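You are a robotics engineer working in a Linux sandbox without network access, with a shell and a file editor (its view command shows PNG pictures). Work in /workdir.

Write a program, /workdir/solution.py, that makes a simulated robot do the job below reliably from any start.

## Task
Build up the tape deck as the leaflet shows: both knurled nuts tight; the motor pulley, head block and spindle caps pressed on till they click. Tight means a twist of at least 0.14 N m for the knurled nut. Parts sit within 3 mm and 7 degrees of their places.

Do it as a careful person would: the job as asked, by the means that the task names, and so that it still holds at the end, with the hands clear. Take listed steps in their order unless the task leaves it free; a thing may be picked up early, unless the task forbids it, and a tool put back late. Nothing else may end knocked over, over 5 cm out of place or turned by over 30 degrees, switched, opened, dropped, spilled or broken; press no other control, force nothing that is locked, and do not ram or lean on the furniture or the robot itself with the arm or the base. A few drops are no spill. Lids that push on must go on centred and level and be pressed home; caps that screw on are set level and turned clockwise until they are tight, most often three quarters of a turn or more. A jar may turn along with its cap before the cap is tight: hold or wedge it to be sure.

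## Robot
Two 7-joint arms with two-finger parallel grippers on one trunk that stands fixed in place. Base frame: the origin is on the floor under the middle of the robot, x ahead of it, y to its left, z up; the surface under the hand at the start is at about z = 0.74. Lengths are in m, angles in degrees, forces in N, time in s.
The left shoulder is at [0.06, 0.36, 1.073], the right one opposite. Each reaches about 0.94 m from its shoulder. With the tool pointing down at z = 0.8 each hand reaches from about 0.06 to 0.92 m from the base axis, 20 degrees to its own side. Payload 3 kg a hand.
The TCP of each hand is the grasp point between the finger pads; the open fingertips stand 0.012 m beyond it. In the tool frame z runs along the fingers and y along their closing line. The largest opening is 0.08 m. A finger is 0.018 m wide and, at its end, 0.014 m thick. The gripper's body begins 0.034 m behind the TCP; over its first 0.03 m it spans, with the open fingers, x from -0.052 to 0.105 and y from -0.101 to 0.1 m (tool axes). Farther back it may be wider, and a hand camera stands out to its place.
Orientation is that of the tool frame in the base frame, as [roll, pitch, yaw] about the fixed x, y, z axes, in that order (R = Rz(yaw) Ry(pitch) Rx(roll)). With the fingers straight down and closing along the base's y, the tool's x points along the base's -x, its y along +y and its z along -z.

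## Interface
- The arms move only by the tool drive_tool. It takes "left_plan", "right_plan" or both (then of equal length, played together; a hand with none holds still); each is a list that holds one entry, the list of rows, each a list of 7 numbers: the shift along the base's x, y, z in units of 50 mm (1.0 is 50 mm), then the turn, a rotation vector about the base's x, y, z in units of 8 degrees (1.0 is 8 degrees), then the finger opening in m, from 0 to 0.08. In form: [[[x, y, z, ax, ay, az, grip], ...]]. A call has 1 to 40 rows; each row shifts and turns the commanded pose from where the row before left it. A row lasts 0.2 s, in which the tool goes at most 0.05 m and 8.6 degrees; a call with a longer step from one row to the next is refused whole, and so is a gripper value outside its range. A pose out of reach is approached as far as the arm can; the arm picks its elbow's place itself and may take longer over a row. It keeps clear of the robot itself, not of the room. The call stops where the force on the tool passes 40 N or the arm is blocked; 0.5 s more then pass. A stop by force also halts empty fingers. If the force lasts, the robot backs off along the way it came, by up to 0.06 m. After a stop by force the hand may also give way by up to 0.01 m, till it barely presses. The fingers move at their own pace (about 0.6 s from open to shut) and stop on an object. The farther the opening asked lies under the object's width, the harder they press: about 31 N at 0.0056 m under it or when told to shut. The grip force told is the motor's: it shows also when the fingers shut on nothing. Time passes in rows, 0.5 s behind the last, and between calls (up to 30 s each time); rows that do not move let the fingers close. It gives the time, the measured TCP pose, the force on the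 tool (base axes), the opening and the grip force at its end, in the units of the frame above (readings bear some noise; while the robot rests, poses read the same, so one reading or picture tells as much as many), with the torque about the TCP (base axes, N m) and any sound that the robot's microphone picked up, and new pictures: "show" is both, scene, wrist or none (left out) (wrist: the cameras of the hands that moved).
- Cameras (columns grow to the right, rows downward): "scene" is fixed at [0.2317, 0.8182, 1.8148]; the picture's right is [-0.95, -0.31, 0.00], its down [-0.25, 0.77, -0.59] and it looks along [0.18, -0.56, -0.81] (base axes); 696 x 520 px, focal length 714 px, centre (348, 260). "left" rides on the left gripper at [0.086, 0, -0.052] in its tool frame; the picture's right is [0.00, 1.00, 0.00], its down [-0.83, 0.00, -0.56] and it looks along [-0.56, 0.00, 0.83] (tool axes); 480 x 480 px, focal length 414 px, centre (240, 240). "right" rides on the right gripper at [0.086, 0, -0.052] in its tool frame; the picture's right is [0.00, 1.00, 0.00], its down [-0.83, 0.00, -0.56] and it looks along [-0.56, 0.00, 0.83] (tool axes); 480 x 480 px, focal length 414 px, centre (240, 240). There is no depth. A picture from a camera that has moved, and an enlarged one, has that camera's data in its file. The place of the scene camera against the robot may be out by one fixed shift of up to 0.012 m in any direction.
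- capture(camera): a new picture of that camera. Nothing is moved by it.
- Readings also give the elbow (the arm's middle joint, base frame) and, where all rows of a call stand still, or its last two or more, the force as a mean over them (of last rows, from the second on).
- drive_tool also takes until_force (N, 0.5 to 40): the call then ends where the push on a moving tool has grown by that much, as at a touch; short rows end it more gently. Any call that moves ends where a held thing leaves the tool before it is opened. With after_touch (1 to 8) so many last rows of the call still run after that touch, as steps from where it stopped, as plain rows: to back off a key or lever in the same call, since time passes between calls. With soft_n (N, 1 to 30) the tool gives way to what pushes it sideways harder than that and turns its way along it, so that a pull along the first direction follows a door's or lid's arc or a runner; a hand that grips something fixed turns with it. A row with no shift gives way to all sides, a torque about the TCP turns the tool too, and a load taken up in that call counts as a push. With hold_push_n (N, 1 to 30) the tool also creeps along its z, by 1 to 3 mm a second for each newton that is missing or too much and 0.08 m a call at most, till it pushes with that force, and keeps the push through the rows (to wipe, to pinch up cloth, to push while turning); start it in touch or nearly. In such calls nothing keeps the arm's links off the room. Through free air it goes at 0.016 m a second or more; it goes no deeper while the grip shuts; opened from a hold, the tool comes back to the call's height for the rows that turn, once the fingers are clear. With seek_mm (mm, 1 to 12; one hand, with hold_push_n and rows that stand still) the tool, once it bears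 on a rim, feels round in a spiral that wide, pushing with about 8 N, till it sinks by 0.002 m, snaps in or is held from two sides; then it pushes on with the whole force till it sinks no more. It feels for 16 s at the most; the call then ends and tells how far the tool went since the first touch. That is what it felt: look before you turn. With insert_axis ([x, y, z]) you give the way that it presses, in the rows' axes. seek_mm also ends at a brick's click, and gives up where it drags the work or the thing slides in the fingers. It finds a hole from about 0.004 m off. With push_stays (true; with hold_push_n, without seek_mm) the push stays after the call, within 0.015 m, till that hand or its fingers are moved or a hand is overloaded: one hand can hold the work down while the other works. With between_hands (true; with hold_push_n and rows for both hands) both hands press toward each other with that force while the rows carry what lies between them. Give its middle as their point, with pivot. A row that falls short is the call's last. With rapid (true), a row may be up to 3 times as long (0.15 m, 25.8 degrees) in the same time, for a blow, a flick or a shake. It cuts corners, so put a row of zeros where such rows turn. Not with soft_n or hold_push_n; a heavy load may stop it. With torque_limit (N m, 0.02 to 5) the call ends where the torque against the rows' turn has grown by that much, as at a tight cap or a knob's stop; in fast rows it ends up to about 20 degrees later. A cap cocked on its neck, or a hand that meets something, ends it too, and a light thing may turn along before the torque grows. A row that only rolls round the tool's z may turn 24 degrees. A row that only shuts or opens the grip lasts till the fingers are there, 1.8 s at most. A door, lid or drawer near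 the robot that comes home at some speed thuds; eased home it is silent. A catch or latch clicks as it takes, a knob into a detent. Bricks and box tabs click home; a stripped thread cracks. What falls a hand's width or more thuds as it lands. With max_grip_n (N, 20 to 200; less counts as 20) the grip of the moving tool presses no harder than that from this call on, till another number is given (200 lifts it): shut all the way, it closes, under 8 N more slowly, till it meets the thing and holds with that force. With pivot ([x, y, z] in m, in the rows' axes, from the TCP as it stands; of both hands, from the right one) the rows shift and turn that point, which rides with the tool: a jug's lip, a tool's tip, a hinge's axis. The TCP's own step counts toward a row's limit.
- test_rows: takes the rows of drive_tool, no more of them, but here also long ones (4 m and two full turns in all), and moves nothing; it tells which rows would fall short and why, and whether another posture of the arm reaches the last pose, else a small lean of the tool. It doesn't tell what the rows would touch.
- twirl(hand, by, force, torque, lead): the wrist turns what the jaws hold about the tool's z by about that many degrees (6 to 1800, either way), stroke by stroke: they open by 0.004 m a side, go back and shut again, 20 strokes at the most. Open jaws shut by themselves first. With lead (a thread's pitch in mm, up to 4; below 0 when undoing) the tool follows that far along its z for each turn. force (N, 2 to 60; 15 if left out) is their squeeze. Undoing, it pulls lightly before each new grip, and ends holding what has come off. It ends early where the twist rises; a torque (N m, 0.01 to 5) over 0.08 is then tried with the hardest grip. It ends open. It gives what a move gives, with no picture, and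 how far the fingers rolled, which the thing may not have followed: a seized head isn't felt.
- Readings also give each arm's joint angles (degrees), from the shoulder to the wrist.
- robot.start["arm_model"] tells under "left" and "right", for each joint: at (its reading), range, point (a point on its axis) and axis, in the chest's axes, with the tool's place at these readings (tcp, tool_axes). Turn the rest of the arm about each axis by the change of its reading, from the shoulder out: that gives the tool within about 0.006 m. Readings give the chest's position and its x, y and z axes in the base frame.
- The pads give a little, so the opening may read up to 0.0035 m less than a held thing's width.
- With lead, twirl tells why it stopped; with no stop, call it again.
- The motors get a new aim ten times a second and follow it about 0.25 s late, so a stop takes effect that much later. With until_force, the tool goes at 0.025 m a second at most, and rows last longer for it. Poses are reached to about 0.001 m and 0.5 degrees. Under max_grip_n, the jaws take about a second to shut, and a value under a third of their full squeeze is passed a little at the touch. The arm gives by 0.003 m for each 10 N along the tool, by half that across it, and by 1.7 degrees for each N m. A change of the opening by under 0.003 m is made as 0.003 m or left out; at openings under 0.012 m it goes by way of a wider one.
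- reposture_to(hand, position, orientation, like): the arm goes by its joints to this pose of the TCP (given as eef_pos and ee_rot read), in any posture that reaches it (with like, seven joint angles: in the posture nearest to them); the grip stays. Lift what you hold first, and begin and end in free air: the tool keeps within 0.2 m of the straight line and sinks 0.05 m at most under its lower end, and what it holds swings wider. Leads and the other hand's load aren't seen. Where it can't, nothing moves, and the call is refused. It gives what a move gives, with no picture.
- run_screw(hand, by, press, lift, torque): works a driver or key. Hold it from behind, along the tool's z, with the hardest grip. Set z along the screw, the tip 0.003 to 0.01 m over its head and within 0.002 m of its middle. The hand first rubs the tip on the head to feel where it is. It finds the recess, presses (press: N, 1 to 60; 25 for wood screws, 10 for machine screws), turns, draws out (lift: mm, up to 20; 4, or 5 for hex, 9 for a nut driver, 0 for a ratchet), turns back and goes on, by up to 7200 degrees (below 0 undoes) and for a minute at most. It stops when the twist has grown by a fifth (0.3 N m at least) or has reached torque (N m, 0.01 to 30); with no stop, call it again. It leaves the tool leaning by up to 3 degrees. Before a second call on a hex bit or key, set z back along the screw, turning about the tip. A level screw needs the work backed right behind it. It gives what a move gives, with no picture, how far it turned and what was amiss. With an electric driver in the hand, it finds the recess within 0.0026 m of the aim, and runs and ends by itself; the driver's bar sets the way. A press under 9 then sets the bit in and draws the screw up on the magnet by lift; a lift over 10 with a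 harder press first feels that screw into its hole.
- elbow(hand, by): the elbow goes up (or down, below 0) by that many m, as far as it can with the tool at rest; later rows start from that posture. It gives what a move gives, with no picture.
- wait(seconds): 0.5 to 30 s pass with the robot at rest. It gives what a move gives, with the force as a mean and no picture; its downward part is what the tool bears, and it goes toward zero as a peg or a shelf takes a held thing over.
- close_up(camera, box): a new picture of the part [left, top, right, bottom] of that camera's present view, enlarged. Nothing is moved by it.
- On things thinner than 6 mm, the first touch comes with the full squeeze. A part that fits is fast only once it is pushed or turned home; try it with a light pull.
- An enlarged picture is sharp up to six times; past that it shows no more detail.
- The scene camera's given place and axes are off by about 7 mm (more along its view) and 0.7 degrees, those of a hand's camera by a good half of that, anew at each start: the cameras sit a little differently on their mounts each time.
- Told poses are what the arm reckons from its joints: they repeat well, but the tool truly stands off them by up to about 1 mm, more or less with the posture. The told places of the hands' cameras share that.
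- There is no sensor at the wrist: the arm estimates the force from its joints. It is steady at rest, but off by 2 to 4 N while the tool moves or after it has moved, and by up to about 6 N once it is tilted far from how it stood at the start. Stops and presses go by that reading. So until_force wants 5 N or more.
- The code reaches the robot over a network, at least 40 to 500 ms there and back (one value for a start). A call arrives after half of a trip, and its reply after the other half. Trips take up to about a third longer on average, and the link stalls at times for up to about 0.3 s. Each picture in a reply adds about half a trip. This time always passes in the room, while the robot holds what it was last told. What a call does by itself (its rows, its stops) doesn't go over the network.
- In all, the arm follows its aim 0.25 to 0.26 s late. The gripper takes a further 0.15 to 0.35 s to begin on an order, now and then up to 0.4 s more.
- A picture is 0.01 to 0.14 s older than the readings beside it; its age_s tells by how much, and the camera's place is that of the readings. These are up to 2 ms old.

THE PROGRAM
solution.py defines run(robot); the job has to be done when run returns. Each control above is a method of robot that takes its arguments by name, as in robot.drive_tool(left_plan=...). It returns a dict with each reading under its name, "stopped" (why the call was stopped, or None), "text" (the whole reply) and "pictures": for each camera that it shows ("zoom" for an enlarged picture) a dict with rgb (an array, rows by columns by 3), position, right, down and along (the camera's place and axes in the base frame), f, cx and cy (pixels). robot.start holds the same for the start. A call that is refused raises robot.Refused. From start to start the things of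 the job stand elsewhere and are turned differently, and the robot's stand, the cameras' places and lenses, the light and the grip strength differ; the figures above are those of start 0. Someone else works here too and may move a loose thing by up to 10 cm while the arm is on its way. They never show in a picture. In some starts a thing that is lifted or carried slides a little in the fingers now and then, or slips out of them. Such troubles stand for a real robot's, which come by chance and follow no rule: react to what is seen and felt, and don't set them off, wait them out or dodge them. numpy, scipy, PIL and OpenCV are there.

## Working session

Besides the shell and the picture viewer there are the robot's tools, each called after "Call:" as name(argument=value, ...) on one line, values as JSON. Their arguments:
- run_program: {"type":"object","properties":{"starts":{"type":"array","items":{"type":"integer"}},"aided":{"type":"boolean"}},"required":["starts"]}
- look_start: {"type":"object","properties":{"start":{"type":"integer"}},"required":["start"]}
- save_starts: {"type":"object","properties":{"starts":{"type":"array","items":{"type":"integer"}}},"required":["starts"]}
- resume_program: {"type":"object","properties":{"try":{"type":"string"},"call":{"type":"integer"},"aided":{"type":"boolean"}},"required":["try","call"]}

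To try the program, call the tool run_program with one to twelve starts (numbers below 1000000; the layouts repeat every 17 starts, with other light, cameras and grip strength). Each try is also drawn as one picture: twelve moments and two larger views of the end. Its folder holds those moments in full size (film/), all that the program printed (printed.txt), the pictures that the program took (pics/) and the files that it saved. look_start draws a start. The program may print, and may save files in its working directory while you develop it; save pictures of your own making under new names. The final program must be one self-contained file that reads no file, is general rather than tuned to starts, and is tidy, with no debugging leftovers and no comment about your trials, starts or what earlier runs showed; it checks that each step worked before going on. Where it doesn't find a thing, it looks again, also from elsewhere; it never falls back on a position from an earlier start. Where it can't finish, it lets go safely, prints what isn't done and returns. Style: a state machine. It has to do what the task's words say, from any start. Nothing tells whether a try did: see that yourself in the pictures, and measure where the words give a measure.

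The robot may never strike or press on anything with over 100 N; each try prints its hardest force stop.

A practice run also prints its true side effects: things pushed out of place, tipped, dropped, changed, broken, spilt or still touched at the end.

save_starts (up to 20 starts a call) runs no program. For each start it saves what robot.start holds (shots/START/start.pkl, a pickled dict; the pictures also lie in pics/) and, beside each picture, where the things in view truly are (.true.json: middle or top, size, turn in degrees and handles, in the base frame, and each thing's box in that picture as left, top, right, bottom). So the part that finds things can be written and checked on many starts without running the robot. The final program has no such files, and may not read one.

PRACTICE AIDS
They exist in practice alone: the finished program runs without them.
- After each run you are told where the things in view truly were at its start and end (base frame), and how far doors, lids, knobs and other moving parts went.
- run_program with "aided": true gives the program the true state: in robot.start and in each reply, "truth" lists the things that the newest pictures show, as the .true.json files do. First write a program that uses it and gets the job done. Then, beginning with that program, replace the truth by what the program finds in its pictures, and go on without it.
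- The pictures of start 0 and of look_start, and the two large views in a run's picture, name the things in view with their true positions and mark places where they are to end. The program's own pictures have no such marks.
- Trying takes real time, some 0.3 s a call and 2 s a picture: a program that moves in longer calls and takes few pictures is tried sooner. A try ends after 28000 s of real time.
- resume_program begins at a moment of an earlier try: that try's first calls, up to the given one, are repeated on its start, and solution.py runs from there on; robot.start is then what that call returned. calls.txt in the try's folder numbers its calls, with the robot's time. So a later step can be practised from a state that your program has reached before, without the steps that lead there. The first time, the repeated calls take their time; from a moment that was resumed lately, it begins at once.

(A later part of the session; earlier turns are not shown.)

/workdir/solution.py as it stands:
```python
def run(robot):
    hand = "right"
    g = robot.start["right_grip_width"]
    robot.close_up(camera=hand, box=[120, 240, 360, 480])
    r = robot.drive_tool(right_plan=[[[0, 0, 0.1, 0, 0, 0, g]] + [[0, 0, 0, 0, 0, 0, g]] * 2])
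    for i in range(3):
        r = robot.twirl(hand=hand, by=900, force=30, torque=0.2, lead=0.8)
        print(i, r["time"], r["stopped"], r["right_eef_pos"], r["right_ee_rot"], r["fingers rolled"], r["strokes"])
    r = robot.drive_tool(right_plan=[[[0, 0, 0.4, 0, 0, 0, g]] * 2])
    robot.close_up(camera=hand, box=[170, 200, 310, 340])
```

```bash
cd /workdir && wc -l src/*.py && cat src/g_arm.py
```

```text
    97 src/a_geom.py
   194 src/b_shape.py
   251 src/c_models.py
   207 src/d_fit.py
   305 src/e_search.py
    79 src/f_space.py
   390 src/g_arm.py
   262 src/h_bench.py
   267 src/i_plan.py
   390 src/j_job.py
  2442 total
# ---------------------------------------------------------------- the arms

DOWN = np.diag([-1.0, 1.0, -1.0])
OPEN = 0.08
TRAVEL_PACE, NEAR_PACE, TOUCH_PACE = 40 * MM, 15 * MM, 1.8 * MM    # for each row
TOUCH_FORCE = 7
NUT_TWIST = 0.2         # N m, with a margin over what is asked
NUT_SQUEEZE = 30        # N; the nut slips in the fingers at about 0.009 N m for each N
TRAVEL_HEIGHTS = TABLE + np.array([0.13, 0.17, 0.22, 0.29, 0.37])


class Setback(Exception):
    """A step did not work out as planned."""


class Surprise(Setback):
    """Something is not where it was thought to be."""


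class NoWay(Setback):
    """The arm cannot get to a pose."""


def tool_rotation(yaw, lean=0.0):
    """Fingers down, turned by yaw; a positive lean lifts the camera."""
    return turn(yaw * Z) @ turn(lean * Y) @ DOWN


def split_rotation(rotation):
    """A tool rotation as a level rotation vector that tips it, and its yaw before that."""
    tip = turn_between(-Z, rotation[:, 2])
    return turn_vector(tip), yaw_of(tip.T @ rotation @ DOWN)


def raised(pose, height):
    return shifted(pose, max(height - pose[2, 3], 0) * Z)


def leg(start, end, pace, extra_turns=0):
    """Poses, one a row, on the straight way from start to end, easing in and out."""
    (tip0, yaw0), (tip1, yaw1) = split_rotation(start[:3, :3]), split_rotation(end[:3, :3])
    swing = wrap(yaw1 - yaw0) + 2 * np.pi * extra_turns
    shift = end[:3, 3] - start[:3, 3]
    angle = np.hypot(swing, np.linalg.norm(tip1 - tip0))
    count = int(np.ceil(max(np.linalg.norm(shift) / pace, angle / (7 * DEG)) - 1e-6))
    steps = np.ones(count) if count < 3 else np.r_[0.5, np.ones(count - 1), 0.5]
    return [frame(turn(tip0 + s * (tip1 - tip0)) @ tool_rotation(yaw0 + s * swing),
                  start[:3, 3] + s * shift) for s in np.cumsum(steps) / max(steps.sum(), 1)]


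class Kinematics:
    """An arm's joints, from the model that the robot gives."""

    def __init__(self, model, chest):
        self.zero = np.radians(model["at"])
        self.low, self.high = np.radians(model["range"]).T + np.outer((1, -1), (6, 5, 6, 1, 6, 6, 8)) * DEG
        self.low[3] = 34 * DEG      # the arm is nearly stretched
        self.axes, self.points = unit(model["axis"]), np.array(model["point"]) + chest
        self.skews = np.array([np.cross(np.eye(3), axis) for axis in self.axes])
        self.tool = frame(Rotation.from_matrix(np.array(model["tool_axes"]).T).as_matrix(),
                          np.array(model["tcp"]) + chest)
        self.shoulder = self.points[0]
        self._postures = {}

    def forward(self, angles):
        """The tool's pose, and the axis and a point of every joint."""
        change = (angles - self.zero)[:, None, None]
        turns = np.eye(3) + np.sin(change) * self.skews + (1 - np.cos(change)) * self.skews @ self.skews
        rotation, place = np.eye(3), np.zeros(3)
        axes, points = np.zeros((7, 3)), np.zeros((7, 3))
        for i in range(7):
            axes[i], points[i] = rotation @ self.axes[i], rotation @ self.points[i] + place
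            rotation = rotation @ turns[i]
            place = points[i] - rotation @ self.points[i]
        return frame(rotation, place) @ self.tool, axes, points

    def solve(self, goal, angles, rounds=25):
        """Joint angles near the given ones for this pose, within their ranges, or None."""
        for attempt in range(rounds):
            pose, axes, points = self.forward(angles)
            miss = np.r_[goal[:3, 3] - pose[:3, 3],
                         0.2 * cv2.Rodrigues(goal[:3, :3] @ pose[:3, :3].T)[0].ravel()]
            if attempt and np.linalg.norm(miss) < 1.5 * MM:
                return angles if ((angles > self.low) & (angles < self.high)).all() else None
            jacobian = np.r_[np.cross(axes, pose[:3, 3] - points).T, 0.2 * axes.T]
            inverse = jacobian.T @ np.linalg.inv(jacobian @ jacobian.T + 2e-4 * np.eye(6))
            rest = np.zeros(7)
            rest[2] = -0.2 * angles[2] * (attempt < rounds // 3)
            step = inverse @ (miss - jacobian @ rest) + rest
            angles = angles + step * min(1, 0.5 / max(np.abs(step).max(), 1e-9))
        return None

    def posture(self, goal):
        """Joint angles for about this pose with the elbow up, or None."""
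        key = (*np.rint(goal[:3, 3] / (8 * MM)), *np.rint(goal[:3, :3].ravel() * 20))
        if key not in self._postures:
            offset, home = goal[:3, 3] - self.shoulder, self.tool[:3, 3] - self.shoulder
            swing = wrap(np.arctan2(offset[1], offset[0]) - np.arctan2(home[1], home[0]))
            roll = split_rotation(goal[:3, :3])[1] - split_rotation(self.tool[:3, :3])[1] - swing
            middle = (self.low[6] + self.high[6]) / 2
            angles = self.zero.copy()
            angles[0] += swing * self.axes[0, 2]
            angles[6] = middle + wrap(angles[6] + roll * self.axes[6, 2] - middle)
            near_enough = np.linalg.norm(offset - 0.1 * goal[:3, 2]) < 0.86
            self._postures[key] = self.solve(goal, angles) if near_enough else None
        return self._postures[key]

    def follow(self, poses, angles):
        """Joint angles along these poses, or None where the arm would fall short."""
        trail = []
        for pose in poses:
            angles = self.solve(pose, angles, rounds=9)
            if angles is None:
                return None
            trail.append(angles)
        return trail

    def clear(self, angles, space):
        """Whether the wrist and the forearm keep off the things and off the other arm's foot."""
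        points = self.forward(angles)[2]
        middles = np.array([points[6], points[5], 0.75 * points[5] + 0.25 * points[3]])
        to_foot = np.linalg.norm(middles[:, :2] - self.shoulder[:2] * (1, -1), axis=1)
        return space.gap(middles - 55 * MM * Z).min() > 55 * MM and to_foot.min() > 0.22

    def strain(self, tool, space):
        """0 where the arm gets down to this pose easily, 1 and more near its limits, else infinite."""
        postures = [self.posture(pose) for pose in (tool, raised(tool, TRAVEL_HEIGHTS[0] + 0.03))]
        if any(angles is None for angles in postures) or not self.clear(postures[0], space):
            return np.inf
        spare = np.minimum(postures - self.low, self.high - postures).min(0)
        return float((np.maximum(1 - spare / (25 * DEG), 0) ** 2).sum())


class Arm:
    """One arm with its hand camera. aim is the pose that it was last told to hold."""

    def __init__(self, robot, hand):
        self.robot, self.hand, self.reply = robot, hand, robot.start
        self.joints = Kinematics(robot.start["arm_model"][hand], np.array(robot.start["chest position"]))
        self.side = 1 if hand == "left" else -1
        self.mount = Mount()
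        self.lens = View(robot.start["pictures"][hand], self.mount, OPEN)
        self.bias = np.zeros(3)     # what the readings miss of the tool's place, in about this posture
        self.aim, self.grip = self.measured, OPEN
        self.loaded = self.clicked = False
        self.dead_ends = []     # poses to which no way was found

    def read(self, name):
        return self.reply[f"{self.hand}_{name}"]

    @property
    def measured(self):
        return frame(Rotation.from_euler("xyz", self.read("ee_rot"), degrees=True).as_matrix(),
                     self.read("eef_pos") + self.bias)

    @property
    def angles(self):
        return np.radians(self.read("joint angles"))

    @property
    def opening(self):
        return self.read("grip_width")

    def distance(self, place):
        return np.linalg.norm((place - self.joints.shoulder)[:2])

    def heading(self, place):
        x, y, _ = place - self.joints.shoulder
        return np.arctan2(y, x)

    # Moving

    def plan(self, poses):
        twists = (twist_between(start, end) for start, end in zip([self.aim, *poses], poses))
        return {f"{self.hand}_plan": [[[*map(float, np.r_[twist[:3] / 0.05, twist[3:] / (8 * DEG)]),
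                                        float(self.grip)] for twist in twists]]}

    def take_in(self, reply):
        self.reply = reply
        self.clicked |= any(word in str(reply.get("heard")) for word in ("snap", "click"))
        if reply["stopped"] or reply.get("heard"): note("  reply", self.hand, str(reply["stopped"])[:150], reply.get("heard"), self.measured[:3, 3] * 1e3, self.opening)  #D
        if self.loaded and (self.opening < 2.5 * MM or "left the tool" in str(reply["stopped"])):
            self.loaded, self.aim = False, self.measured
            raise Surprise("the part has slipped out of the fingers")
        return reply["stopped"]

    def drive(self, poses, **options):
        """Plays one row for each pose. Tells why the robot stopped early, if it did."""
        for first in range(0, len(poses), 40):
            rows = poses[first:first + 40]
            stopped = self.take_in(self.robot.drive_tool(**self.plan(rows), **options))
            self.aim = self.measured if stopped or "hold_push_n" in options else rows[-1]
            if stopped:
                return stopped
        return None

    def move(self, poses):
        stopped = self.drive(poses)
        miss = twist_between(self.aim, self.measured)
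        if stopped or np.linalg.norm(miss[:3]) > 8 * MM or np.linalg.norm(miss[3:]) > 4 * DEG:
            self.aim = self.measured
            raise Surprise(f"the {self.hand} arm did not get through: {stopped or 'out of reach'}")

    def go(self, goal, pace=NEAR_PACE):
        self.move(leg(self.aim, goal, pace))

    def lift(self, height):
        """Straight up, the first bit slowly."""
        free = shifted(self.aim, np.clip(height - self.aim[2, 3], 0, 20 * MM) * Z)
        self.move(leg(self.aim, free, 6 * MM) + leg(free, raised(free, height), 30 * MM))

    def feel_down(self, height, pace=TOUCH_PACE):
        """Straight down to that height or to a touch, the last bit slowly. Tells how far above it ended."""
        start = self.aim
        end = shifted(start, (height - start[2, 3]) * Z)
        near = raised(end, min(height + 3 * MM, start[2, 3]))
        if self.drive(leg(start, near, pace) + leg(near, end, MM), until_force=TOUCH_FORCE):
            self.aim = shifted(start, (self.measured[2, 3] - start[2, 3]) * Z)
        return self.measured[2, 3] - height

    def settle(self, goal, tolerance):
        """To a near pose, correcting what the arm misses it by."""
        for _ in range(3):
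            self.go(goal)
            self.look()
            miss = twist_between(self.aim, goal)
            note("  settle", miss[:3] * 1e3, miss[3:] / DEG)  #D
            if np.linalg.norm(miss[:2]) < tolerance and np.linalg.norm(miss[3:]) < tolerance / MM * DEG:
                return

    def set_fingers(self, opening):
        self.grip, self.loaded = opening, False
        self.drive([self.aim])

    def grasp(self, width, play=0.0, squeeze=200):
        self.grip = 0.0
        self.drive([self.aim], max_grip_n=squeeze)
        note("  grasped", self.opening, self.read("grasp_force"))  #D
        if not -3 * MM - play < self.opening - width < 1.5 * MM:
            self.set_fingers(min(max(self.opening, width) + 8 * MM, OPEN))
            raise Setback("the fingers did not shut on the part as meant")
        self.loaded = True

    def press(self):
        """Pushes along the fingers, ever harder, till it clicks, and eases off."""
        for force in (16, 23, 30):
            if not self.clicked:
                self.drive([self.aim] * 6, hold_push_n=force)
                note("  press", force, self.read("ft_force"), self.measured[2, 3])  #D
        if not self.clicked:
            self.drive([shifted(self.aim, -2 * MM * Z)] * 3)
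        self.drive([self.aim] * 4, hold_push_n=2)
        note("  eased", self.read("ft_force"), self.measured[2, 3])  #D

    def twirl(self, angle):
        """Runs the nut between the fingers down by up to that many degrees. Tells whether it got tight."""
        while angle > 6:
            reply = self.robot.twirl(hand=self.hand, by=min(angle, 1800), force=NUT_SQUEEZE, torque=NUT_TWIST,
                                     lead=NUT_PITCH / MM)
            stopped, self.aim = self.take_in(reply), self.measured
            note("  twirl", angle, reply.get("fingers rolled"), reply.get("strokes"), self.aim[:3, 3] * 1e3)  #D
            if stopped and "twist" not in stopped:
                raise Setback(f"the nut does not turn: {stopped}")
            if stopped:
                return True
            angle -= max(abs(reply["fingers rolled"]), 90)
        return False

    def wring(self, width):
        """Turns the nut on till it slips in the fingers, whose squeeze thus sets the twist."""
        self.go(nudged(self.aim, np.r_[0, 0, 0, 25 * DEG * Z]))
        self.grasp(width, squeeze=NUT_SQUEEZE)
        self.loaded = False
        self.drive([nudged(self.aim, np.r_[0, 0, 0, -angle * DEG * Z]) for angle in range(2, 51, 2)],
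                   torque_limit=2.5 * NUT_TWIST)
        note("  wrung", self.read("grasp_force"), self.read("ft_torque"))  #D

    def keeps_off(self, tools, space, load):
        """Whether the hand and its load pass over the things in all these poses."""
        lowered = [shifted(tool, -14 * MM * Z) for tool in tools]
        tips = np.vstack([finger_points(self.opening)[::4], load])
        return min(space.body_room(lowered).min(), space.room(lowered, tips, 0).min()) > 8 * MM

    def ways_to(self, goal, space, load):
        """Ways to a pose that keep off the things, the low and short ones first: up and across, then down."""
        near = np.linalg.norm((goal - self.aim)[:2, 3]) < 40 * MM
        halfway = (self.heading(self.aim[:3, 3]) + self.heading(goal[:3, 3])) / 2
        for detour, height in product((False, True), [0] * int(near) + list(TRAVEL_HEIGHTS)):
            start, end = raised(self.aim, height), raised(goal, height)
            via = frame(tool_rotation(halfway), self.joints.shoulder + 0.5 * turn(halfway * Z) @ X)
            via[2, 3] = max(start[2, 3], end[2, 3])
            for turns in product((0, 1, -1), repeat=1 + detour):
                corners = [start, via, end] if detour else [start, end]
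                across = [pose for a, b, extra in zip(corners, corners[1:], turns)
                          for pose in leg(a, b, TRAVEL_PACE, extra)]
                if self.keeps_off([start, *across], space, load):
                    yield leg(self.aim, start, 25 * MM) + across, leg(end, goal, 25 * MM)

    def travel(self, goal, space, load=np.zeros((0, 3))):
        """Moves to a pose above the things. load holds points of what is carried, in the tool frame."""
        for foreseen in (True, False):
            for over, down in islice(self.ways_to(goal, space, load), None if foreseen else 8):
                trail = self.joints.follow(over + down, self.angles)
                if foreseen if trail is None else not all(self.joints.clear(a, space) for a in trail[::2]):
                    continue
                if self.can_play(over + down):
                    self.move(over)
                    self.straighten(space, load)
                    return self.move(down)
        self.dead_ends.append(goal)
        raise NoWay(f"the {self.hand} arm finds no way")

    def straighten(self, space, load):
        """Brings the elbow back up, from where it has wandered to the side and the arm is less true."""
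        upright = self.joints.posture(self.aim)
        if upright is None or np.abs(upright - self.angles)[:5].max() < 20 * DEG:
            return
        swept = [self.joints.forward(angles)[0] for angles in np.linspace(self.angles, upright, 20)]
        note("  straighten", np.rint(self.angles / DEG), np.rint(upright / DEG), "sweep", np.ptp([s[:3, 3] for s in swept], axis=0) * 1e3, self.keeps_off(swept, space, load))  #D
        if self.aim[2, 3] > TRAVEL_HEIGHTS[0] - MM and self.keeps_off(swept, space, load):
            with suppress(self.robot.Refused):
                t0 = self.reply["time"]  #D
                stopped = self.take_in(self.robot.reposture_to(
                    hand=self.hand, position=list(self.read("eef_pos")), orientation=list(self.read("ee_rot")),
                    like=np.degrees(upright).tolist()))
                note("  straightened", self.reply["time"] - t0, np.rint(self.angles / DEG), twist_between(self.aim, self.measured) * 1e3)  #D
                self.aim = self.measured
                if stopped:
                    raise Surprise(f"the {self.hand} arm did not get through: {stopped}")

    def try_travel(self, goal, space):
        try:
            self.travel(goal, space)
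        except NoWay:
            return False
        return True

    def park(self, space):
        home = frame(DOWN, (0.38, self.side * 0.58, TABLE + 0.4))
        if np.linalg.norm(home[:3, 3] - self.aim[:3, 3]) > 30 * MM:
            self.travel(home, space)

    def can_play(self, way):
        rows = way[::-1][::len(way) // 40 + 1][::-1]
        try:
            return not rows or not self.robot.test_rows(**self.plan(rows)).get(f"{self.hand} hand would fall short")
        except self.robot.Refused:
            return False

    # Looking

    def view(self, picture):
        """The camera's pose tells the tool's more truly than the readings do."""
        view = View(picture, self.mount, self.opening)
        self.aim, self.bias = view.tool, view.tool[:3, 3] - self.read("eef_pos")
        return view

    def close_up(self, box):
        return self.robot.close_up(camera=self.hand, box=[int(v) for v in box])["pictures"]["zoom"]

    def look(self):
        return self.view(self.robot.capture(camera=self.hand)["pictures"][self.hand])

    def look_at(self, place, radius):
        """An enlarged picture of what is within that radius of a place."""
        pixel, depth = self.lens.taken_from(self.aim).project(place)
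        size = self.lens.rgb.shape[0]
        half = int(np.clip(radius * self.lens.f / depth, size / 12, size / 2))
        middle = np.clip(np.rint(pixel), half, size - half)
        return self.view(self.close_up((*(middle - half), *(middle + half))))

    def look_sharply(self):
        """The whole view at twice the sharpness, put together from four enlarged pictures."""
        whole = self.robot.capture(camera=self.hand)["pictures"][self.hand]
        size = whole["rgb"].shape[0]
        half, rgb = size // 2, np.zeros((2 * size, 2 * size, 3), np.uint8)
        for left, top in product((0, half), repeat=2):
            tile = cv2.resize(self.close_up((left, top, left + half, top + half))["rgb"], (size, size))
            rgb[2 * top:2 * top + size, 2 * left:2 * left + size] = match_tones(
                tile, whole["rgb"][top:top + half, left:left + half])
        return self.view({**whole, "rgb": rgb, **{key: 2 * whole[key] for key in ("f", "cx", "cy")}})


def match_tones(tile, reference):
    """The tile with the exposure of the reference picture."""
    ours, theirs = (cv2.resize(image, (60, 60), interpolation=cv2.INTER_AREA).astype(float)
                    for image in (tile, reference))
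    usable = (np.maximum(ours, theirs) < 235) & (ours > 20)
    gain = np.median(theirs[usable] / ours[usable]) if usable.sum() > 50 else 1.0
    return np.clip(tile * gain, 0, 255).astype(np.uint8)
```

```bash
cd /workdir && cat src/j_job.py
```

```text
# ---------------------------------------------------------------- the job

PATIENCE = 14           # setbacks for one seat
HOVER = 40 * MM
SLID = np.r_[np.array([0.4, 1, 3]) * MM, np.array([1, 0.1, 1]) * DEG]     # how a held part may have moved
SWUNG = np.r_[np.array([3, 1, 3]) * MM, np.array([1, 10, 1]) * DEG]
IN_PLACE = 2.4 * MM     # how far above its seat a part may end
SURVEY_HEIGHT = TABLE + 0.43
SURVEY_LANES = {"left": (0.38, 0.14), "right": (-0.33, -0.10)}
SURVEY_SWINGS = np.array([0, 60, -60]) * DEG


class State(Enum):
    SURVEY = auto()
    CHOOSE = auto()
    INSPECT = auto()
    PICK = auto()
    SET_DOWN = auto()
    FIT = auto()
    PRESS = auto()
    RELEASE = auto()
    CHECK = auto()
    PUSH = auto()
    TIGHTEN = auto()
    REVIEW = auto()
    RECOVER = auto()
    LEAVE = auto()
    END = auto()


def camera_at(place, yaw, lean):
    """The tool pose that brings the camera to a place."""
    rotation = tool_rotation(yaw, lean)
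    return frame(rotation, place - rotation @ CAMERA[:3, 3])


def survey_poses(hand, swing):
    outer, inner = SURVEY_LANES[hand]
    return [camera_at(np.array([x, y, SURVEY_HEIGHT]), swing, lean * DEG)
            for x, y, lean in ((0.4, outer, 34), (0.56, outer, 17), (0.56, inner, 17), (0.4, inner, 34))]


class Job:
    """The state machine. Each state is the method of its name, which returns the next state."""

    def __init__(self, robot):
        self.robot, self.bench = robot, Bench()
        self.arms = [Arm(robot, hand) for hand in HANDS]
        self.todo = list(SEATS)
        self.stale, self.calibrated, self.reviewed = True, False, False
        self.searches = 0       # surveys since a part was last taken
        self.doubts = []
        self.begin_seat()

    def begin_seat(self):
        self.part = None        # the loose part that is meant for the seat
        self.grasp = None       # how the fingers hold it
        self.placing = None     # the hold that brings it onto the seat, once it is on its way down
        self.target = None      # the seat's pose, as the hand over it sees it
        self.proud = 0.0        # how far above the seat the part was last seen
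        self.fastened = False
        self.failed, self.setbacks, self.moves, self.tries = [], 0, 0, 0
        for arm in self.arms:
            arm.dead_ends, arm.clicked = [], False

    @property
    def seat(self):
        return self.todo[0]

    def run(self, state=State.SURVEY):
        while state is not State.END:
            note("%s t=%.0f" % (state.name, max(arm.reply["time"] for arm in self.arms)), self.todo and self.seat.kind.name, self.arm.hand, np.array(self.arm.read("joint angles"), int))  #D
            checkpoint(self, state)  #D
            try:
                state = getattr(self, state.name.lower())()
            except (Setback, self.robot.Refused) as trouble:
                print(f"{state.name.lower()}: {trouble}")
                note("TROUBLE", trouble)  #D
                self.setbacks += 1
                self.stale |= isinstance(trouble, Surprise)
                state = State.RECOVER if self.setbacks <= PATIENCE else State.LEAVE

    # Helpers

    def use(self, arm):
        """Gets the other arm out of the way of this one."""
        for other in self.arms:
            if other is not arm:
                other.park(self.bench.space())
        self.arm = arm
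        return arm

    def planner(self):
        return Planner(self.bench, self.arms, self.part, self.seat, self.failed)

    def views_from(self, arm, tools):
        """Sharp views from those of the poses that the arm gets to."""
        self.use(arm)
        arm.grip, space, views = OPEN, self.bench.space(), []
        for tool in tools:
            if np.isfinite(arm.joints.strain(tool, space)) and arm.try_travel(tool, space):
                views.append(arm.look_sharply())
        return views

    def around_deck(self, arm, distance):
        """Tool poses from which the camera sees the whole deck from several sides."""
        middle = apply(self.bench.deck, DECK_TOP * MM * Z)
        rotations = [tool_rotation(arm.heading(middle) + swing * DEG) for swing in (-65, 0, 65)]
        return [frame(rotation, middle - rotation @ apply(CAMERA, distance * Z)) for rotation in rotations]

    def carry(self, goal, space):
        self.arm.travel(goal, space, apply(self.grasp.held, self.part.kind.points[::3]))

    def weigh_up(self):
        """Measures how the part sits in the fingers, in which it may have slid or swung. Tells if that worked."""
        kind, held, down = self.part.kind, self.grasp.held, -self.arm.aim[2, :3]
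        view = self.arm.look_at(apply(self.arm.aim @ held, kind.middle), kind.radius + 12 * MM).taken_from(frame())
        sightings = [(locate(kind, shifted(held, slide * MM * down), [view], (), freedom),
                      0.04 * ((slide > 0) + (freedom is SWUNG)))
                     for slide in (0, 7, 14) for freedom in (SLID, SWUNG)]
        seen, _ = max(sightings, key=lambda pair: pair[0].support - pair[1])
        note("  held", seen.support, seen.colour, twist_between(held, seen.pose)[:3] * 1e3, twist_between(held, seen.pose)[3:] / DEG, "at", seen.pose[:3, 3] * 1e3)  #D
        show("held", view, kind.shape, seen.pose)  #D
        if seen.sure:
            self.grasp = replace(self.grasp, held=seen.pose)
        return seen.sure

    def sight_seat(self, blockers=()):
        """Finds the deck and with it the seat anew, free of the errors of the arm's posture."""
        view = self.arm.look()
        deck = self.bench.deck_in(view, blockers)
        self.target = deck @ frame(None, self.seat.place)
        return deck

    def confirm(self, felt, doubt):
        """Takes the part as fastened once that was felt or, noting the doubt, after three goes at it."""
        self.fastened = felt or self.tries >= 3
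        if self.fastened and not felt:
            self.doubts.append(f"the {self.seat.kind.name} goes no further, but {doubt}")

    def let_go(self, opening, rise):
        self.arm.set_fingers(opening)
        self.grasp = None
        self.arm.lift(self.arm.aim[2, 3] + rise)

    # States

    def survey(self):
        """Looks over the whole bench with both hands, each time from another side."""
        swing = SURVEY_SWINGS[self.searches % len(SURVEY_SWINGS)]
        self.searches += 1
        views = [view for arm in self.arms for view in self.views_from(arm, survey_poses(arm.hand, swing))]
        self.bench.find_deck(views)
        for arm in self.arms[::-1][:1 if self.calibrated else 2]:
            views += self.views_from(arm, self.around_deck(arm, 0.36))
        self.bench.calibrate(views, [] if self.calibrated else [arm.mount for arm in self.arms])
        self.calibrated = True
        self.bench.take_stock(views, [seat.kind for seat in self.todo])
        note("  stock", [(p.kind.name, p.middle, int(p.tilt / DEG), int(p.worth * 1e3), p.spare) for p in self.bench.loose])  #D
        self.stale = False
        return State.CHOOSE

    def choose(self):
        if not self.todo:
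            return State.REVIEW
        place = self.bench.seat_pose(self.seat)[:3, 3]
        self.part = min((part for part in self.bench.loose if part.kind is self.seat.kind),
                        key=lambda part: (part.spare, part.spare or np.linalg.norm(part.middle - place)),
                        default=None)
        if self.part is None:
            raise Surprise(f"no {self.seat.kind.name} is in sight")
        return State.INSPECT

    def inspect(self):
        """Looks at the part from close by, from more sides till it is plain how it lies."""
        part, planner = self.part, self.planner()
        arm = self.use(min(self.arms, key=lambda arm: arm.distance(part.middle)))
        arm.grip, views, seen = OPEN, [], None
        for tool in planner.lookouts(arm, part.middle, 4):
            if arm.try_travel(tool, self.bench.space()):
                views.append(arm.look_at(part.middle, part.kind.radius + 30 * MM))
            if len(views) > 1:
                seen, plain = self.bench.look_closer(part, views)
                if plain:
                    break
        if seen is None or seen.kind is not part.kind:
            self.bench.blanks.append(part)
            raise Surprise(f"the {part.kind.name} is not where it was seen")
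        part.pose, part.spare = self.bench.steadied(seen, views), False
        return State.PICK

    def pick(self):
        part, planner = self.part, self.planner()
        grasp = planner.pick()
        note("  grasp", grasp.arm.hand, "lean", np.arcsin(grasp.tool[2, 0]) / DEG, "yaw", split_rotation(grasp.tool[:3, :3])[1] / DEG, "w", grasp.width, grasp.opening, "held", grasp.held[:3, 3] * 1e3, "v", grasp.value)  #D
        arm = self.use(grasp.arm)
        arm.grip = grasp.opening
        self.failed.append(grasp.tool)
        arm.travel(shifted(grasp.tool, HOVER * Z), self.bench.space())
        view = arm.look_at(part.middle, part.kind.radius + 15 * MM)
        blockers = self.bench.blockers(without=part)
        seen = locate(part.kind, part.pose, [view], blockers, level_freedom(2, 0.5, 2))
        note("  hover", seen.support, seen.colour, (seen.middle - part.middle) * 1e3)  #D
        show("hover", view, part.kind.shape, seen.pose)  #D
        if not seen.sure:
            raise Setback(f"the {part.kind.name} has moved")
        if self.bench.is_on(seen, self.seat):
            self.placing = grasp
            return State.CHECK
        tool = seen.pose @ invert(part.pose) @ grasp.tool
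        arm.go(shifted(tool, HOVER * Z))
        if arm.feel_down(tool[2, 3], 4 * MM) > 2.5 * MM:
            raise Setback(f"the fingers met something beside the {part.kind.name}")
        views = [view, arm.look_at(seen.middle, part.kind.radius + 10 * MM)]
        closer = locate(part.kind, seen.pose, views, blockers, level_freedom(2, 2, 2))
        note("  bottom", closer.support, closer.colour, (closer.middle - seen.middle) * 1e3)  #D
        show("bottom", views[1], part.kind.shape, closer.pose)  #D
        missed = (apply(invert(arm.aim), closer.middle) - apply(grasp.held, part.kind.middle)) * (1, 0, 1)
        arm.grasp(grasp.width, grasp.play)
        self.grasp = replace(grasp, held=shifted(grasp.held, missed))
        arm.lift(arm.aim[2, 3] + HOVER)
        self.failed.pop()
        self.searches = 0
        return State.FIT

    def set_down(self):
        """Puts the part down where and how it can be taken better."""
        planner, arm, kind = self.planner(), self.arm, self.part.kind
        hold = planner.rest(self.grasp) or replace(self.grasp, tool=shifted(self.grasp.tool, MM * Z))
        note("  rest", "lean", np.arcsin(hold.tool[2, 0]) / DEG, "yaw", split_rotation(hold.tool[:3, :3])[1] / DEG, hold.tool[:3, 3], "tilt", tilt_of(hold.tool @ hold.held) / DEG)  #D
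        self.failed.append(hold.tool)
        self.carry(shifted(hold.tool, 20 * MM * Z), planner.space)
        arm.settle(shifted(hold.tool, 20 * MM * Z), 1.5 * MM)
        if (arm.feel_down(hold.tool[2, 3] - 0.5 * MM) > 7 * MM and self.weigh_up()
                and kind.bottom(arm.aim @ self.grasp.held) > kind.bottom(hold.tool @ hold.held) + 7 * MM):
            raise Surprise("something lies where the part was to be set down")
        self.failed.pop()
        self.part.pose = arm.aim @ self.grasp.held
        self.let_go(hold.opening, HOVER)
        self.moves += 1
        if self.moves > 4:
            raise Setback(f"the {kind.name} is hard to stand up")
        return State.SURVEY if self.stale else State.INSPECT

    def fit(self):
        """Brings the part over its seat and lowers it onto its pins, feeling for them if it catches."""
        planner, arm, seat = self.planner(), self.arm, self.seat
        hold = planner.fit(self.grasp)
        if hold is None:
            return State.SET_DOWN
        self.failed.append(hold.tool)
        self.carry(shifted(hold.tool, (seat.rise + 30 * MM) * Z), planner.space)
        if not self.weigh_up() or angle_between(self.grasp.held[:3, 2], -Z) > ASKEW:
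            return State.SET_DOWN
        self.sight_seat([(seat.kind.shape, arm.aim @ self.grasp.held)])
        seated = self.target @ invert(self.bench.seat_pose(seat)) @ hold.tool @ hold.held
        arm.settle(shifted(seated @ invert(self.grasp.held), (seat.rise + 3 * MM) * Z), 0.65 * MM)
        self.placing, arm.clicked = hold, False
        for attempt in range(4):
            home = (seated @ invert(self.grasp.held))[2, 3]
            proud = arm.feel_down(home - 1.5 * MM) - 1.5 * MM
            note("  proud", proud * 1e3, "xy", (arm.measured - seated @ invert(self.grasp.held))[:2, 3] * 1e3)  #D
            if proud < seat.rest + IN_PLACE:
                self.failed.pop()
                return State.PRESS if seat.clicks else State.RELEASE
            if attempt % 2:
                self.weigh_up()
            else:
                arm.drive([arm.aim] * 2, hold_push_n=6, seek_mm=3)
        raise Setback(f"the {seat.kind.name} does not go onto its seat")

    def press(self):
        self.arm.press()
        return State.RELEASE

    def release(self):
        self.let_go(self.placing.opening, HOVER + 10 * MM)
        return State.CHECK

    def check(self):
        """Sees whether the part is on its seat, and how far down."""
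        arm, seat = self.arm, self.seat
        expected = self.bench.seat_pose(seat) @ frame(None, (0, 0, 0 if self.fastened else seat.rest))
        deck = self.sight_seat([(seat.kind.shape, expected)])
        expected = deck @ invert(self.bench.deck) @ expected
        view = arm.look_at(apply(expected, seat.kind.middle), seat.kind.radius + 12 * MM)
        seen = locate(seat.kind, expected, [view], [(self.bench.assembly, deck)],
                      np.r_[0.3 * MM, 0.3 * MM, 3 * MM, 2 * DEG, 2 * DEG, 1 * DEG])
        self.proud = seen.pose[2, 3] - self.target[2, 3]
        note("  check", seen.support, seen.colour, twist_between(self.target, seen.pose)[:3] * 1e3, tilt_of(seen.pose) / DEG)  #D
        show("check", view, seat.kind.shape, seen.pose)  #D
        if not seen.sure:
            self.placing, self.fastened, arm.clicked = None, False, False
            raise Surprise(f"the {seat.kind.name} is not on its seat")
        self.fastened |= seat.clicks and arm.clicked
        if seat.screws and not (self.fastened and self.proud < IN_PLACE):
            return State.TIGHTEN
        if seat.clicks and not self.fastened or self.proud > IN_PLACE:
            return State.PUSH
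        if self.part in self.bench.loose:
            self.bench.loose.remove(self.part)
        self.todo.pop(0)
        self.bench.build_up([seat for seat in SEATS if seat not in self.todo])
        self.begin_seat()
        return State.SURVEY if self.stale and self.todo else State.CHOOSE

    def over_seat(self, height):
        """The upright tool pose, turned as the hand is now, with the TCP so far above the part's top."""
        yaw = split_rotation(self.arm.aim[:3, :3])[1]
        return frame(tool_rotation(yaw), self.target[:3, 3] + (self.proud + self.seat.kind.height + height) * Z)

    def push(self):
        """Presses a part that is not yet home with the shut fingertips."""
        self.tries += 1
        if self.tries > 3:
            return State.LEAVE
        arm, tool = self.arm, self.over_seat(12 * MM)
        arm.clicked = False
        arm.set_fingers(0.0)
        arm.settle(shifted(tool, 5 * MM * Z), MM)
        arm.feel_down(tool[2, 3], MM)
        arm.press()
        self.confirm(arm.clicked or self.fastened or not self.seat.clicks, "no click was heard")
        arm.lift(tool[2, 3] + HOVER)
        arm.set_fingers(self.placing.opening)
        return State.CHECK

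    def tighten(self):
        """Runs the nut down, with a turn to spare, and wrings it tight."""
        self.tries += 1
        if self.tries > 4:
            return State.LEAVE
        arm, tool, opening = self.arm, self.over_seat(1.5 * MM), 2 * NUT.radius + 12 * MM
        arm.set_fingers(opening)
        arm.settle(shifted(tool, 14 * MM * Z), 0.65 * MM)
        if arm.feel_down(tool[2, 3]) > 2.5 * MM:
            raise Setback("the fingers do not get round the nut")
        arm.grip = opening
        tight = arm.twirl(360 * (self.proud / NUT_PITCH + 2))
        arm.wring(2 * NUT.radius)
        self.confirm(tight, "its twist was not felt to rise")
        self.let_go(opening, HOVER)
        return State.CHECK

    def review(self):
        """Looks over the finished deck; what is not on its seat is to be done again."""
        views = self.views_from(self.arm, self.around_deck(self.arm, 0.3))
        self.todo = self.bench.empty_seats(views)
        if not self.todo or self.reviewed:
            return State.LEAVE
        self.reviewed = True
        self.bench.build_up([seat for seat in SEATS if seat not in self.todo])
        return State.SURVEY

    def recover(self):
        """Gets the hand clear and goes on from what is known."""
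        arm = self.arm
        if not arm.loaded:
            self.grasp = None
            arm.set_fingers(min(max(arm.grip, arm.opening + 6 * MM), OPEN))
        if self.placing is not None and not arm.loaded:
            arm.lift(self.placing.tool[2, 3] + HOVER + 10 * MM)
            return State.CHECK
        self.placing = None
        arm.lift(TRAVEL_HEIGHTS[0])
        if arm.loaded:
            return State.SET_DOWN if self.stale or self.setbacks % 3 == 0 else State.FIT
        return State.SURVEY if self.stale or self.part is None else State.INSPECT

    def leave(self):
        """Lets go of whatever is held, takes the hands away and tells what is not done."""
        steps = [self.set_down] * self.arm.loaded + [
            partial(arm.park, self.bench.space()) for arm in self.arms]
        for step in steps:
            try:
                step()
            except (Setback, self.robot.Refused) as trouble:
                print(f"leave: {trouble}")
        if self.todo:
            print("Not done:", ", ".join(seat.kind.name for seat in self.todo))
        if self.doubts:
            print("In doubt:", "; ".join(self.doubts))
        if not self.todo and not self.doubts:
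            print("The tape deck is built up.")
        return State.END


def run(robot):
    Job(robot).run()
```

```bash
cd /workdir && ls; ls runs 2>/dev/null | tail; cat ed.py; cat build.py; cat mkexp.py
```

```text
__pycache__
a.txt
b.txt
build.py
data
dev.py
devhooks.py
dims.py
dropmode.txt
e1.py
e_drop.py
e_self.py
ed.py
ex.py
ex2.py
mkexp.py
mont.py
off.py
pics
pl.sh
resume.txt
runs
shots
sol_023.py
sol_031.py
solution.py
src
start0
t1.py
t10.py
t11.py
t12.py
t13.py
t14.py
t15.py
t16.py
t17.py
t18.py
t19.py
t2.py
t20.py
t21.py
t22.py
t23.py
t24.py
t25.py
t26.py
t27.py
t28.py
t3.py
t4.py
t5.py
t6.py
t7.py
t8.py
t9.py
truths.py
u1.py
u10.py
u11.py
u12.py
u13.py
u14.py
u15.py
u16.py
u17.py
u18.py
u19.py
u1b.py
u2.py
u20.py
u21.py
u22.py
u3.py
u4.py
u5.py
u6.py
u7.py
u8.py
u9.py
v
031_start122
031_start123
031_start124
031_start125
031_start126
031_start127
031_start128
031_start129
032_start120
033_start120
[ctx4] batch 1 started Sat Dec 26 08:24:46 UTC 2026
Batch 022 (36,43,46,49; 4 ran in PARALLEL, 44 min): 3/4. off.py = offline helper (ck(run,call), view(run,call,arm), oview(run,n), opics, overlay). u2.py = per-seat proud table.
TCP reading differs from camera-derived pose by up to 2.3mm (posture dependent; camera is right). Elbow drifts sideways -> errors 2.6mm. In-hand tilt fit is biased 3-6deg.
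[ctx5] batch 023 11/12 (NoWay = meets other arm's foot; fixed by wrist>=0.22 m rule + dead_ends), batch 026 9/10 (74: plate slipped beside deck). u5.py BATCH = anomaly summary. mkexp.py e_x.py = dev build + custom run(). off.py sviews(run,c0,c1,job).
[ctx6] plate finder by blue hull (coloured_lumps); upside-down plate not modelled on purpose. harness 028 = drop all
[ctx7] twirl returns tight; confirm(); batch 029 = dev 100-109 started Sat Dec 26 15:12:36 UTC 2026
def sub(p,a,b,n=1):
    p='/workdir/src/'+[f for f in __import__('os').listdir('/workdir/src') if f.startswith(p)][0]
    s=open(p).read(); assert s.count(a)>=1,(p,a); assert n!=1 or s.count(a)==1,(p,a,s.count(a)); open(p,'w').write(s.replace(a,b))
def between(p,a,b,new):
    p='/workdir/src/'+[f for f in __import__('os').listdir('/workdir/src') if f.startswith(p)][0]
    s=open(p).read(); assert s.count(a)==1,(a,s.count(a)); i=s.index(a); j=s.index(b,i+1) if b else len(s); open(p,'w').write(s[:i]+new+s[j:])
import glob,sys,re
dev=len(sys.argv)>1
text='\n\n\n'.join(open(f).read().strip('\n') for f in sorted(glob.glob('/workdir/src/*.py')))+'\n'
if dev: text=text.replace('def run(robot):','def _run(robot):')+'\n\n'+open('/workdir/devhooks.py').read()
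else: text=''.join(l for l in text.splitlines(True) if not l.rstrip().endswith('#D'))
compile(text,'solution.py','exec'); open('/workdir/solution.py','w').write(text); print(len(text.splitlines()),'lines')
import sys,glob
text='\n\n\n'.join(open(f).read().strip('\n') for f in sorted(glob.glob('/workdir/src/*.py')))+'\n'
text=text.replace('def run(robot):','def _run(robot):')+'\n\n'+open('/workdir/devhooks.py').read().replace('def run(robot):','def _run2(robot):')
open('/workdir/solution.py','w').write(text+'\n\n'+open(sys.argv[1]).read())
```

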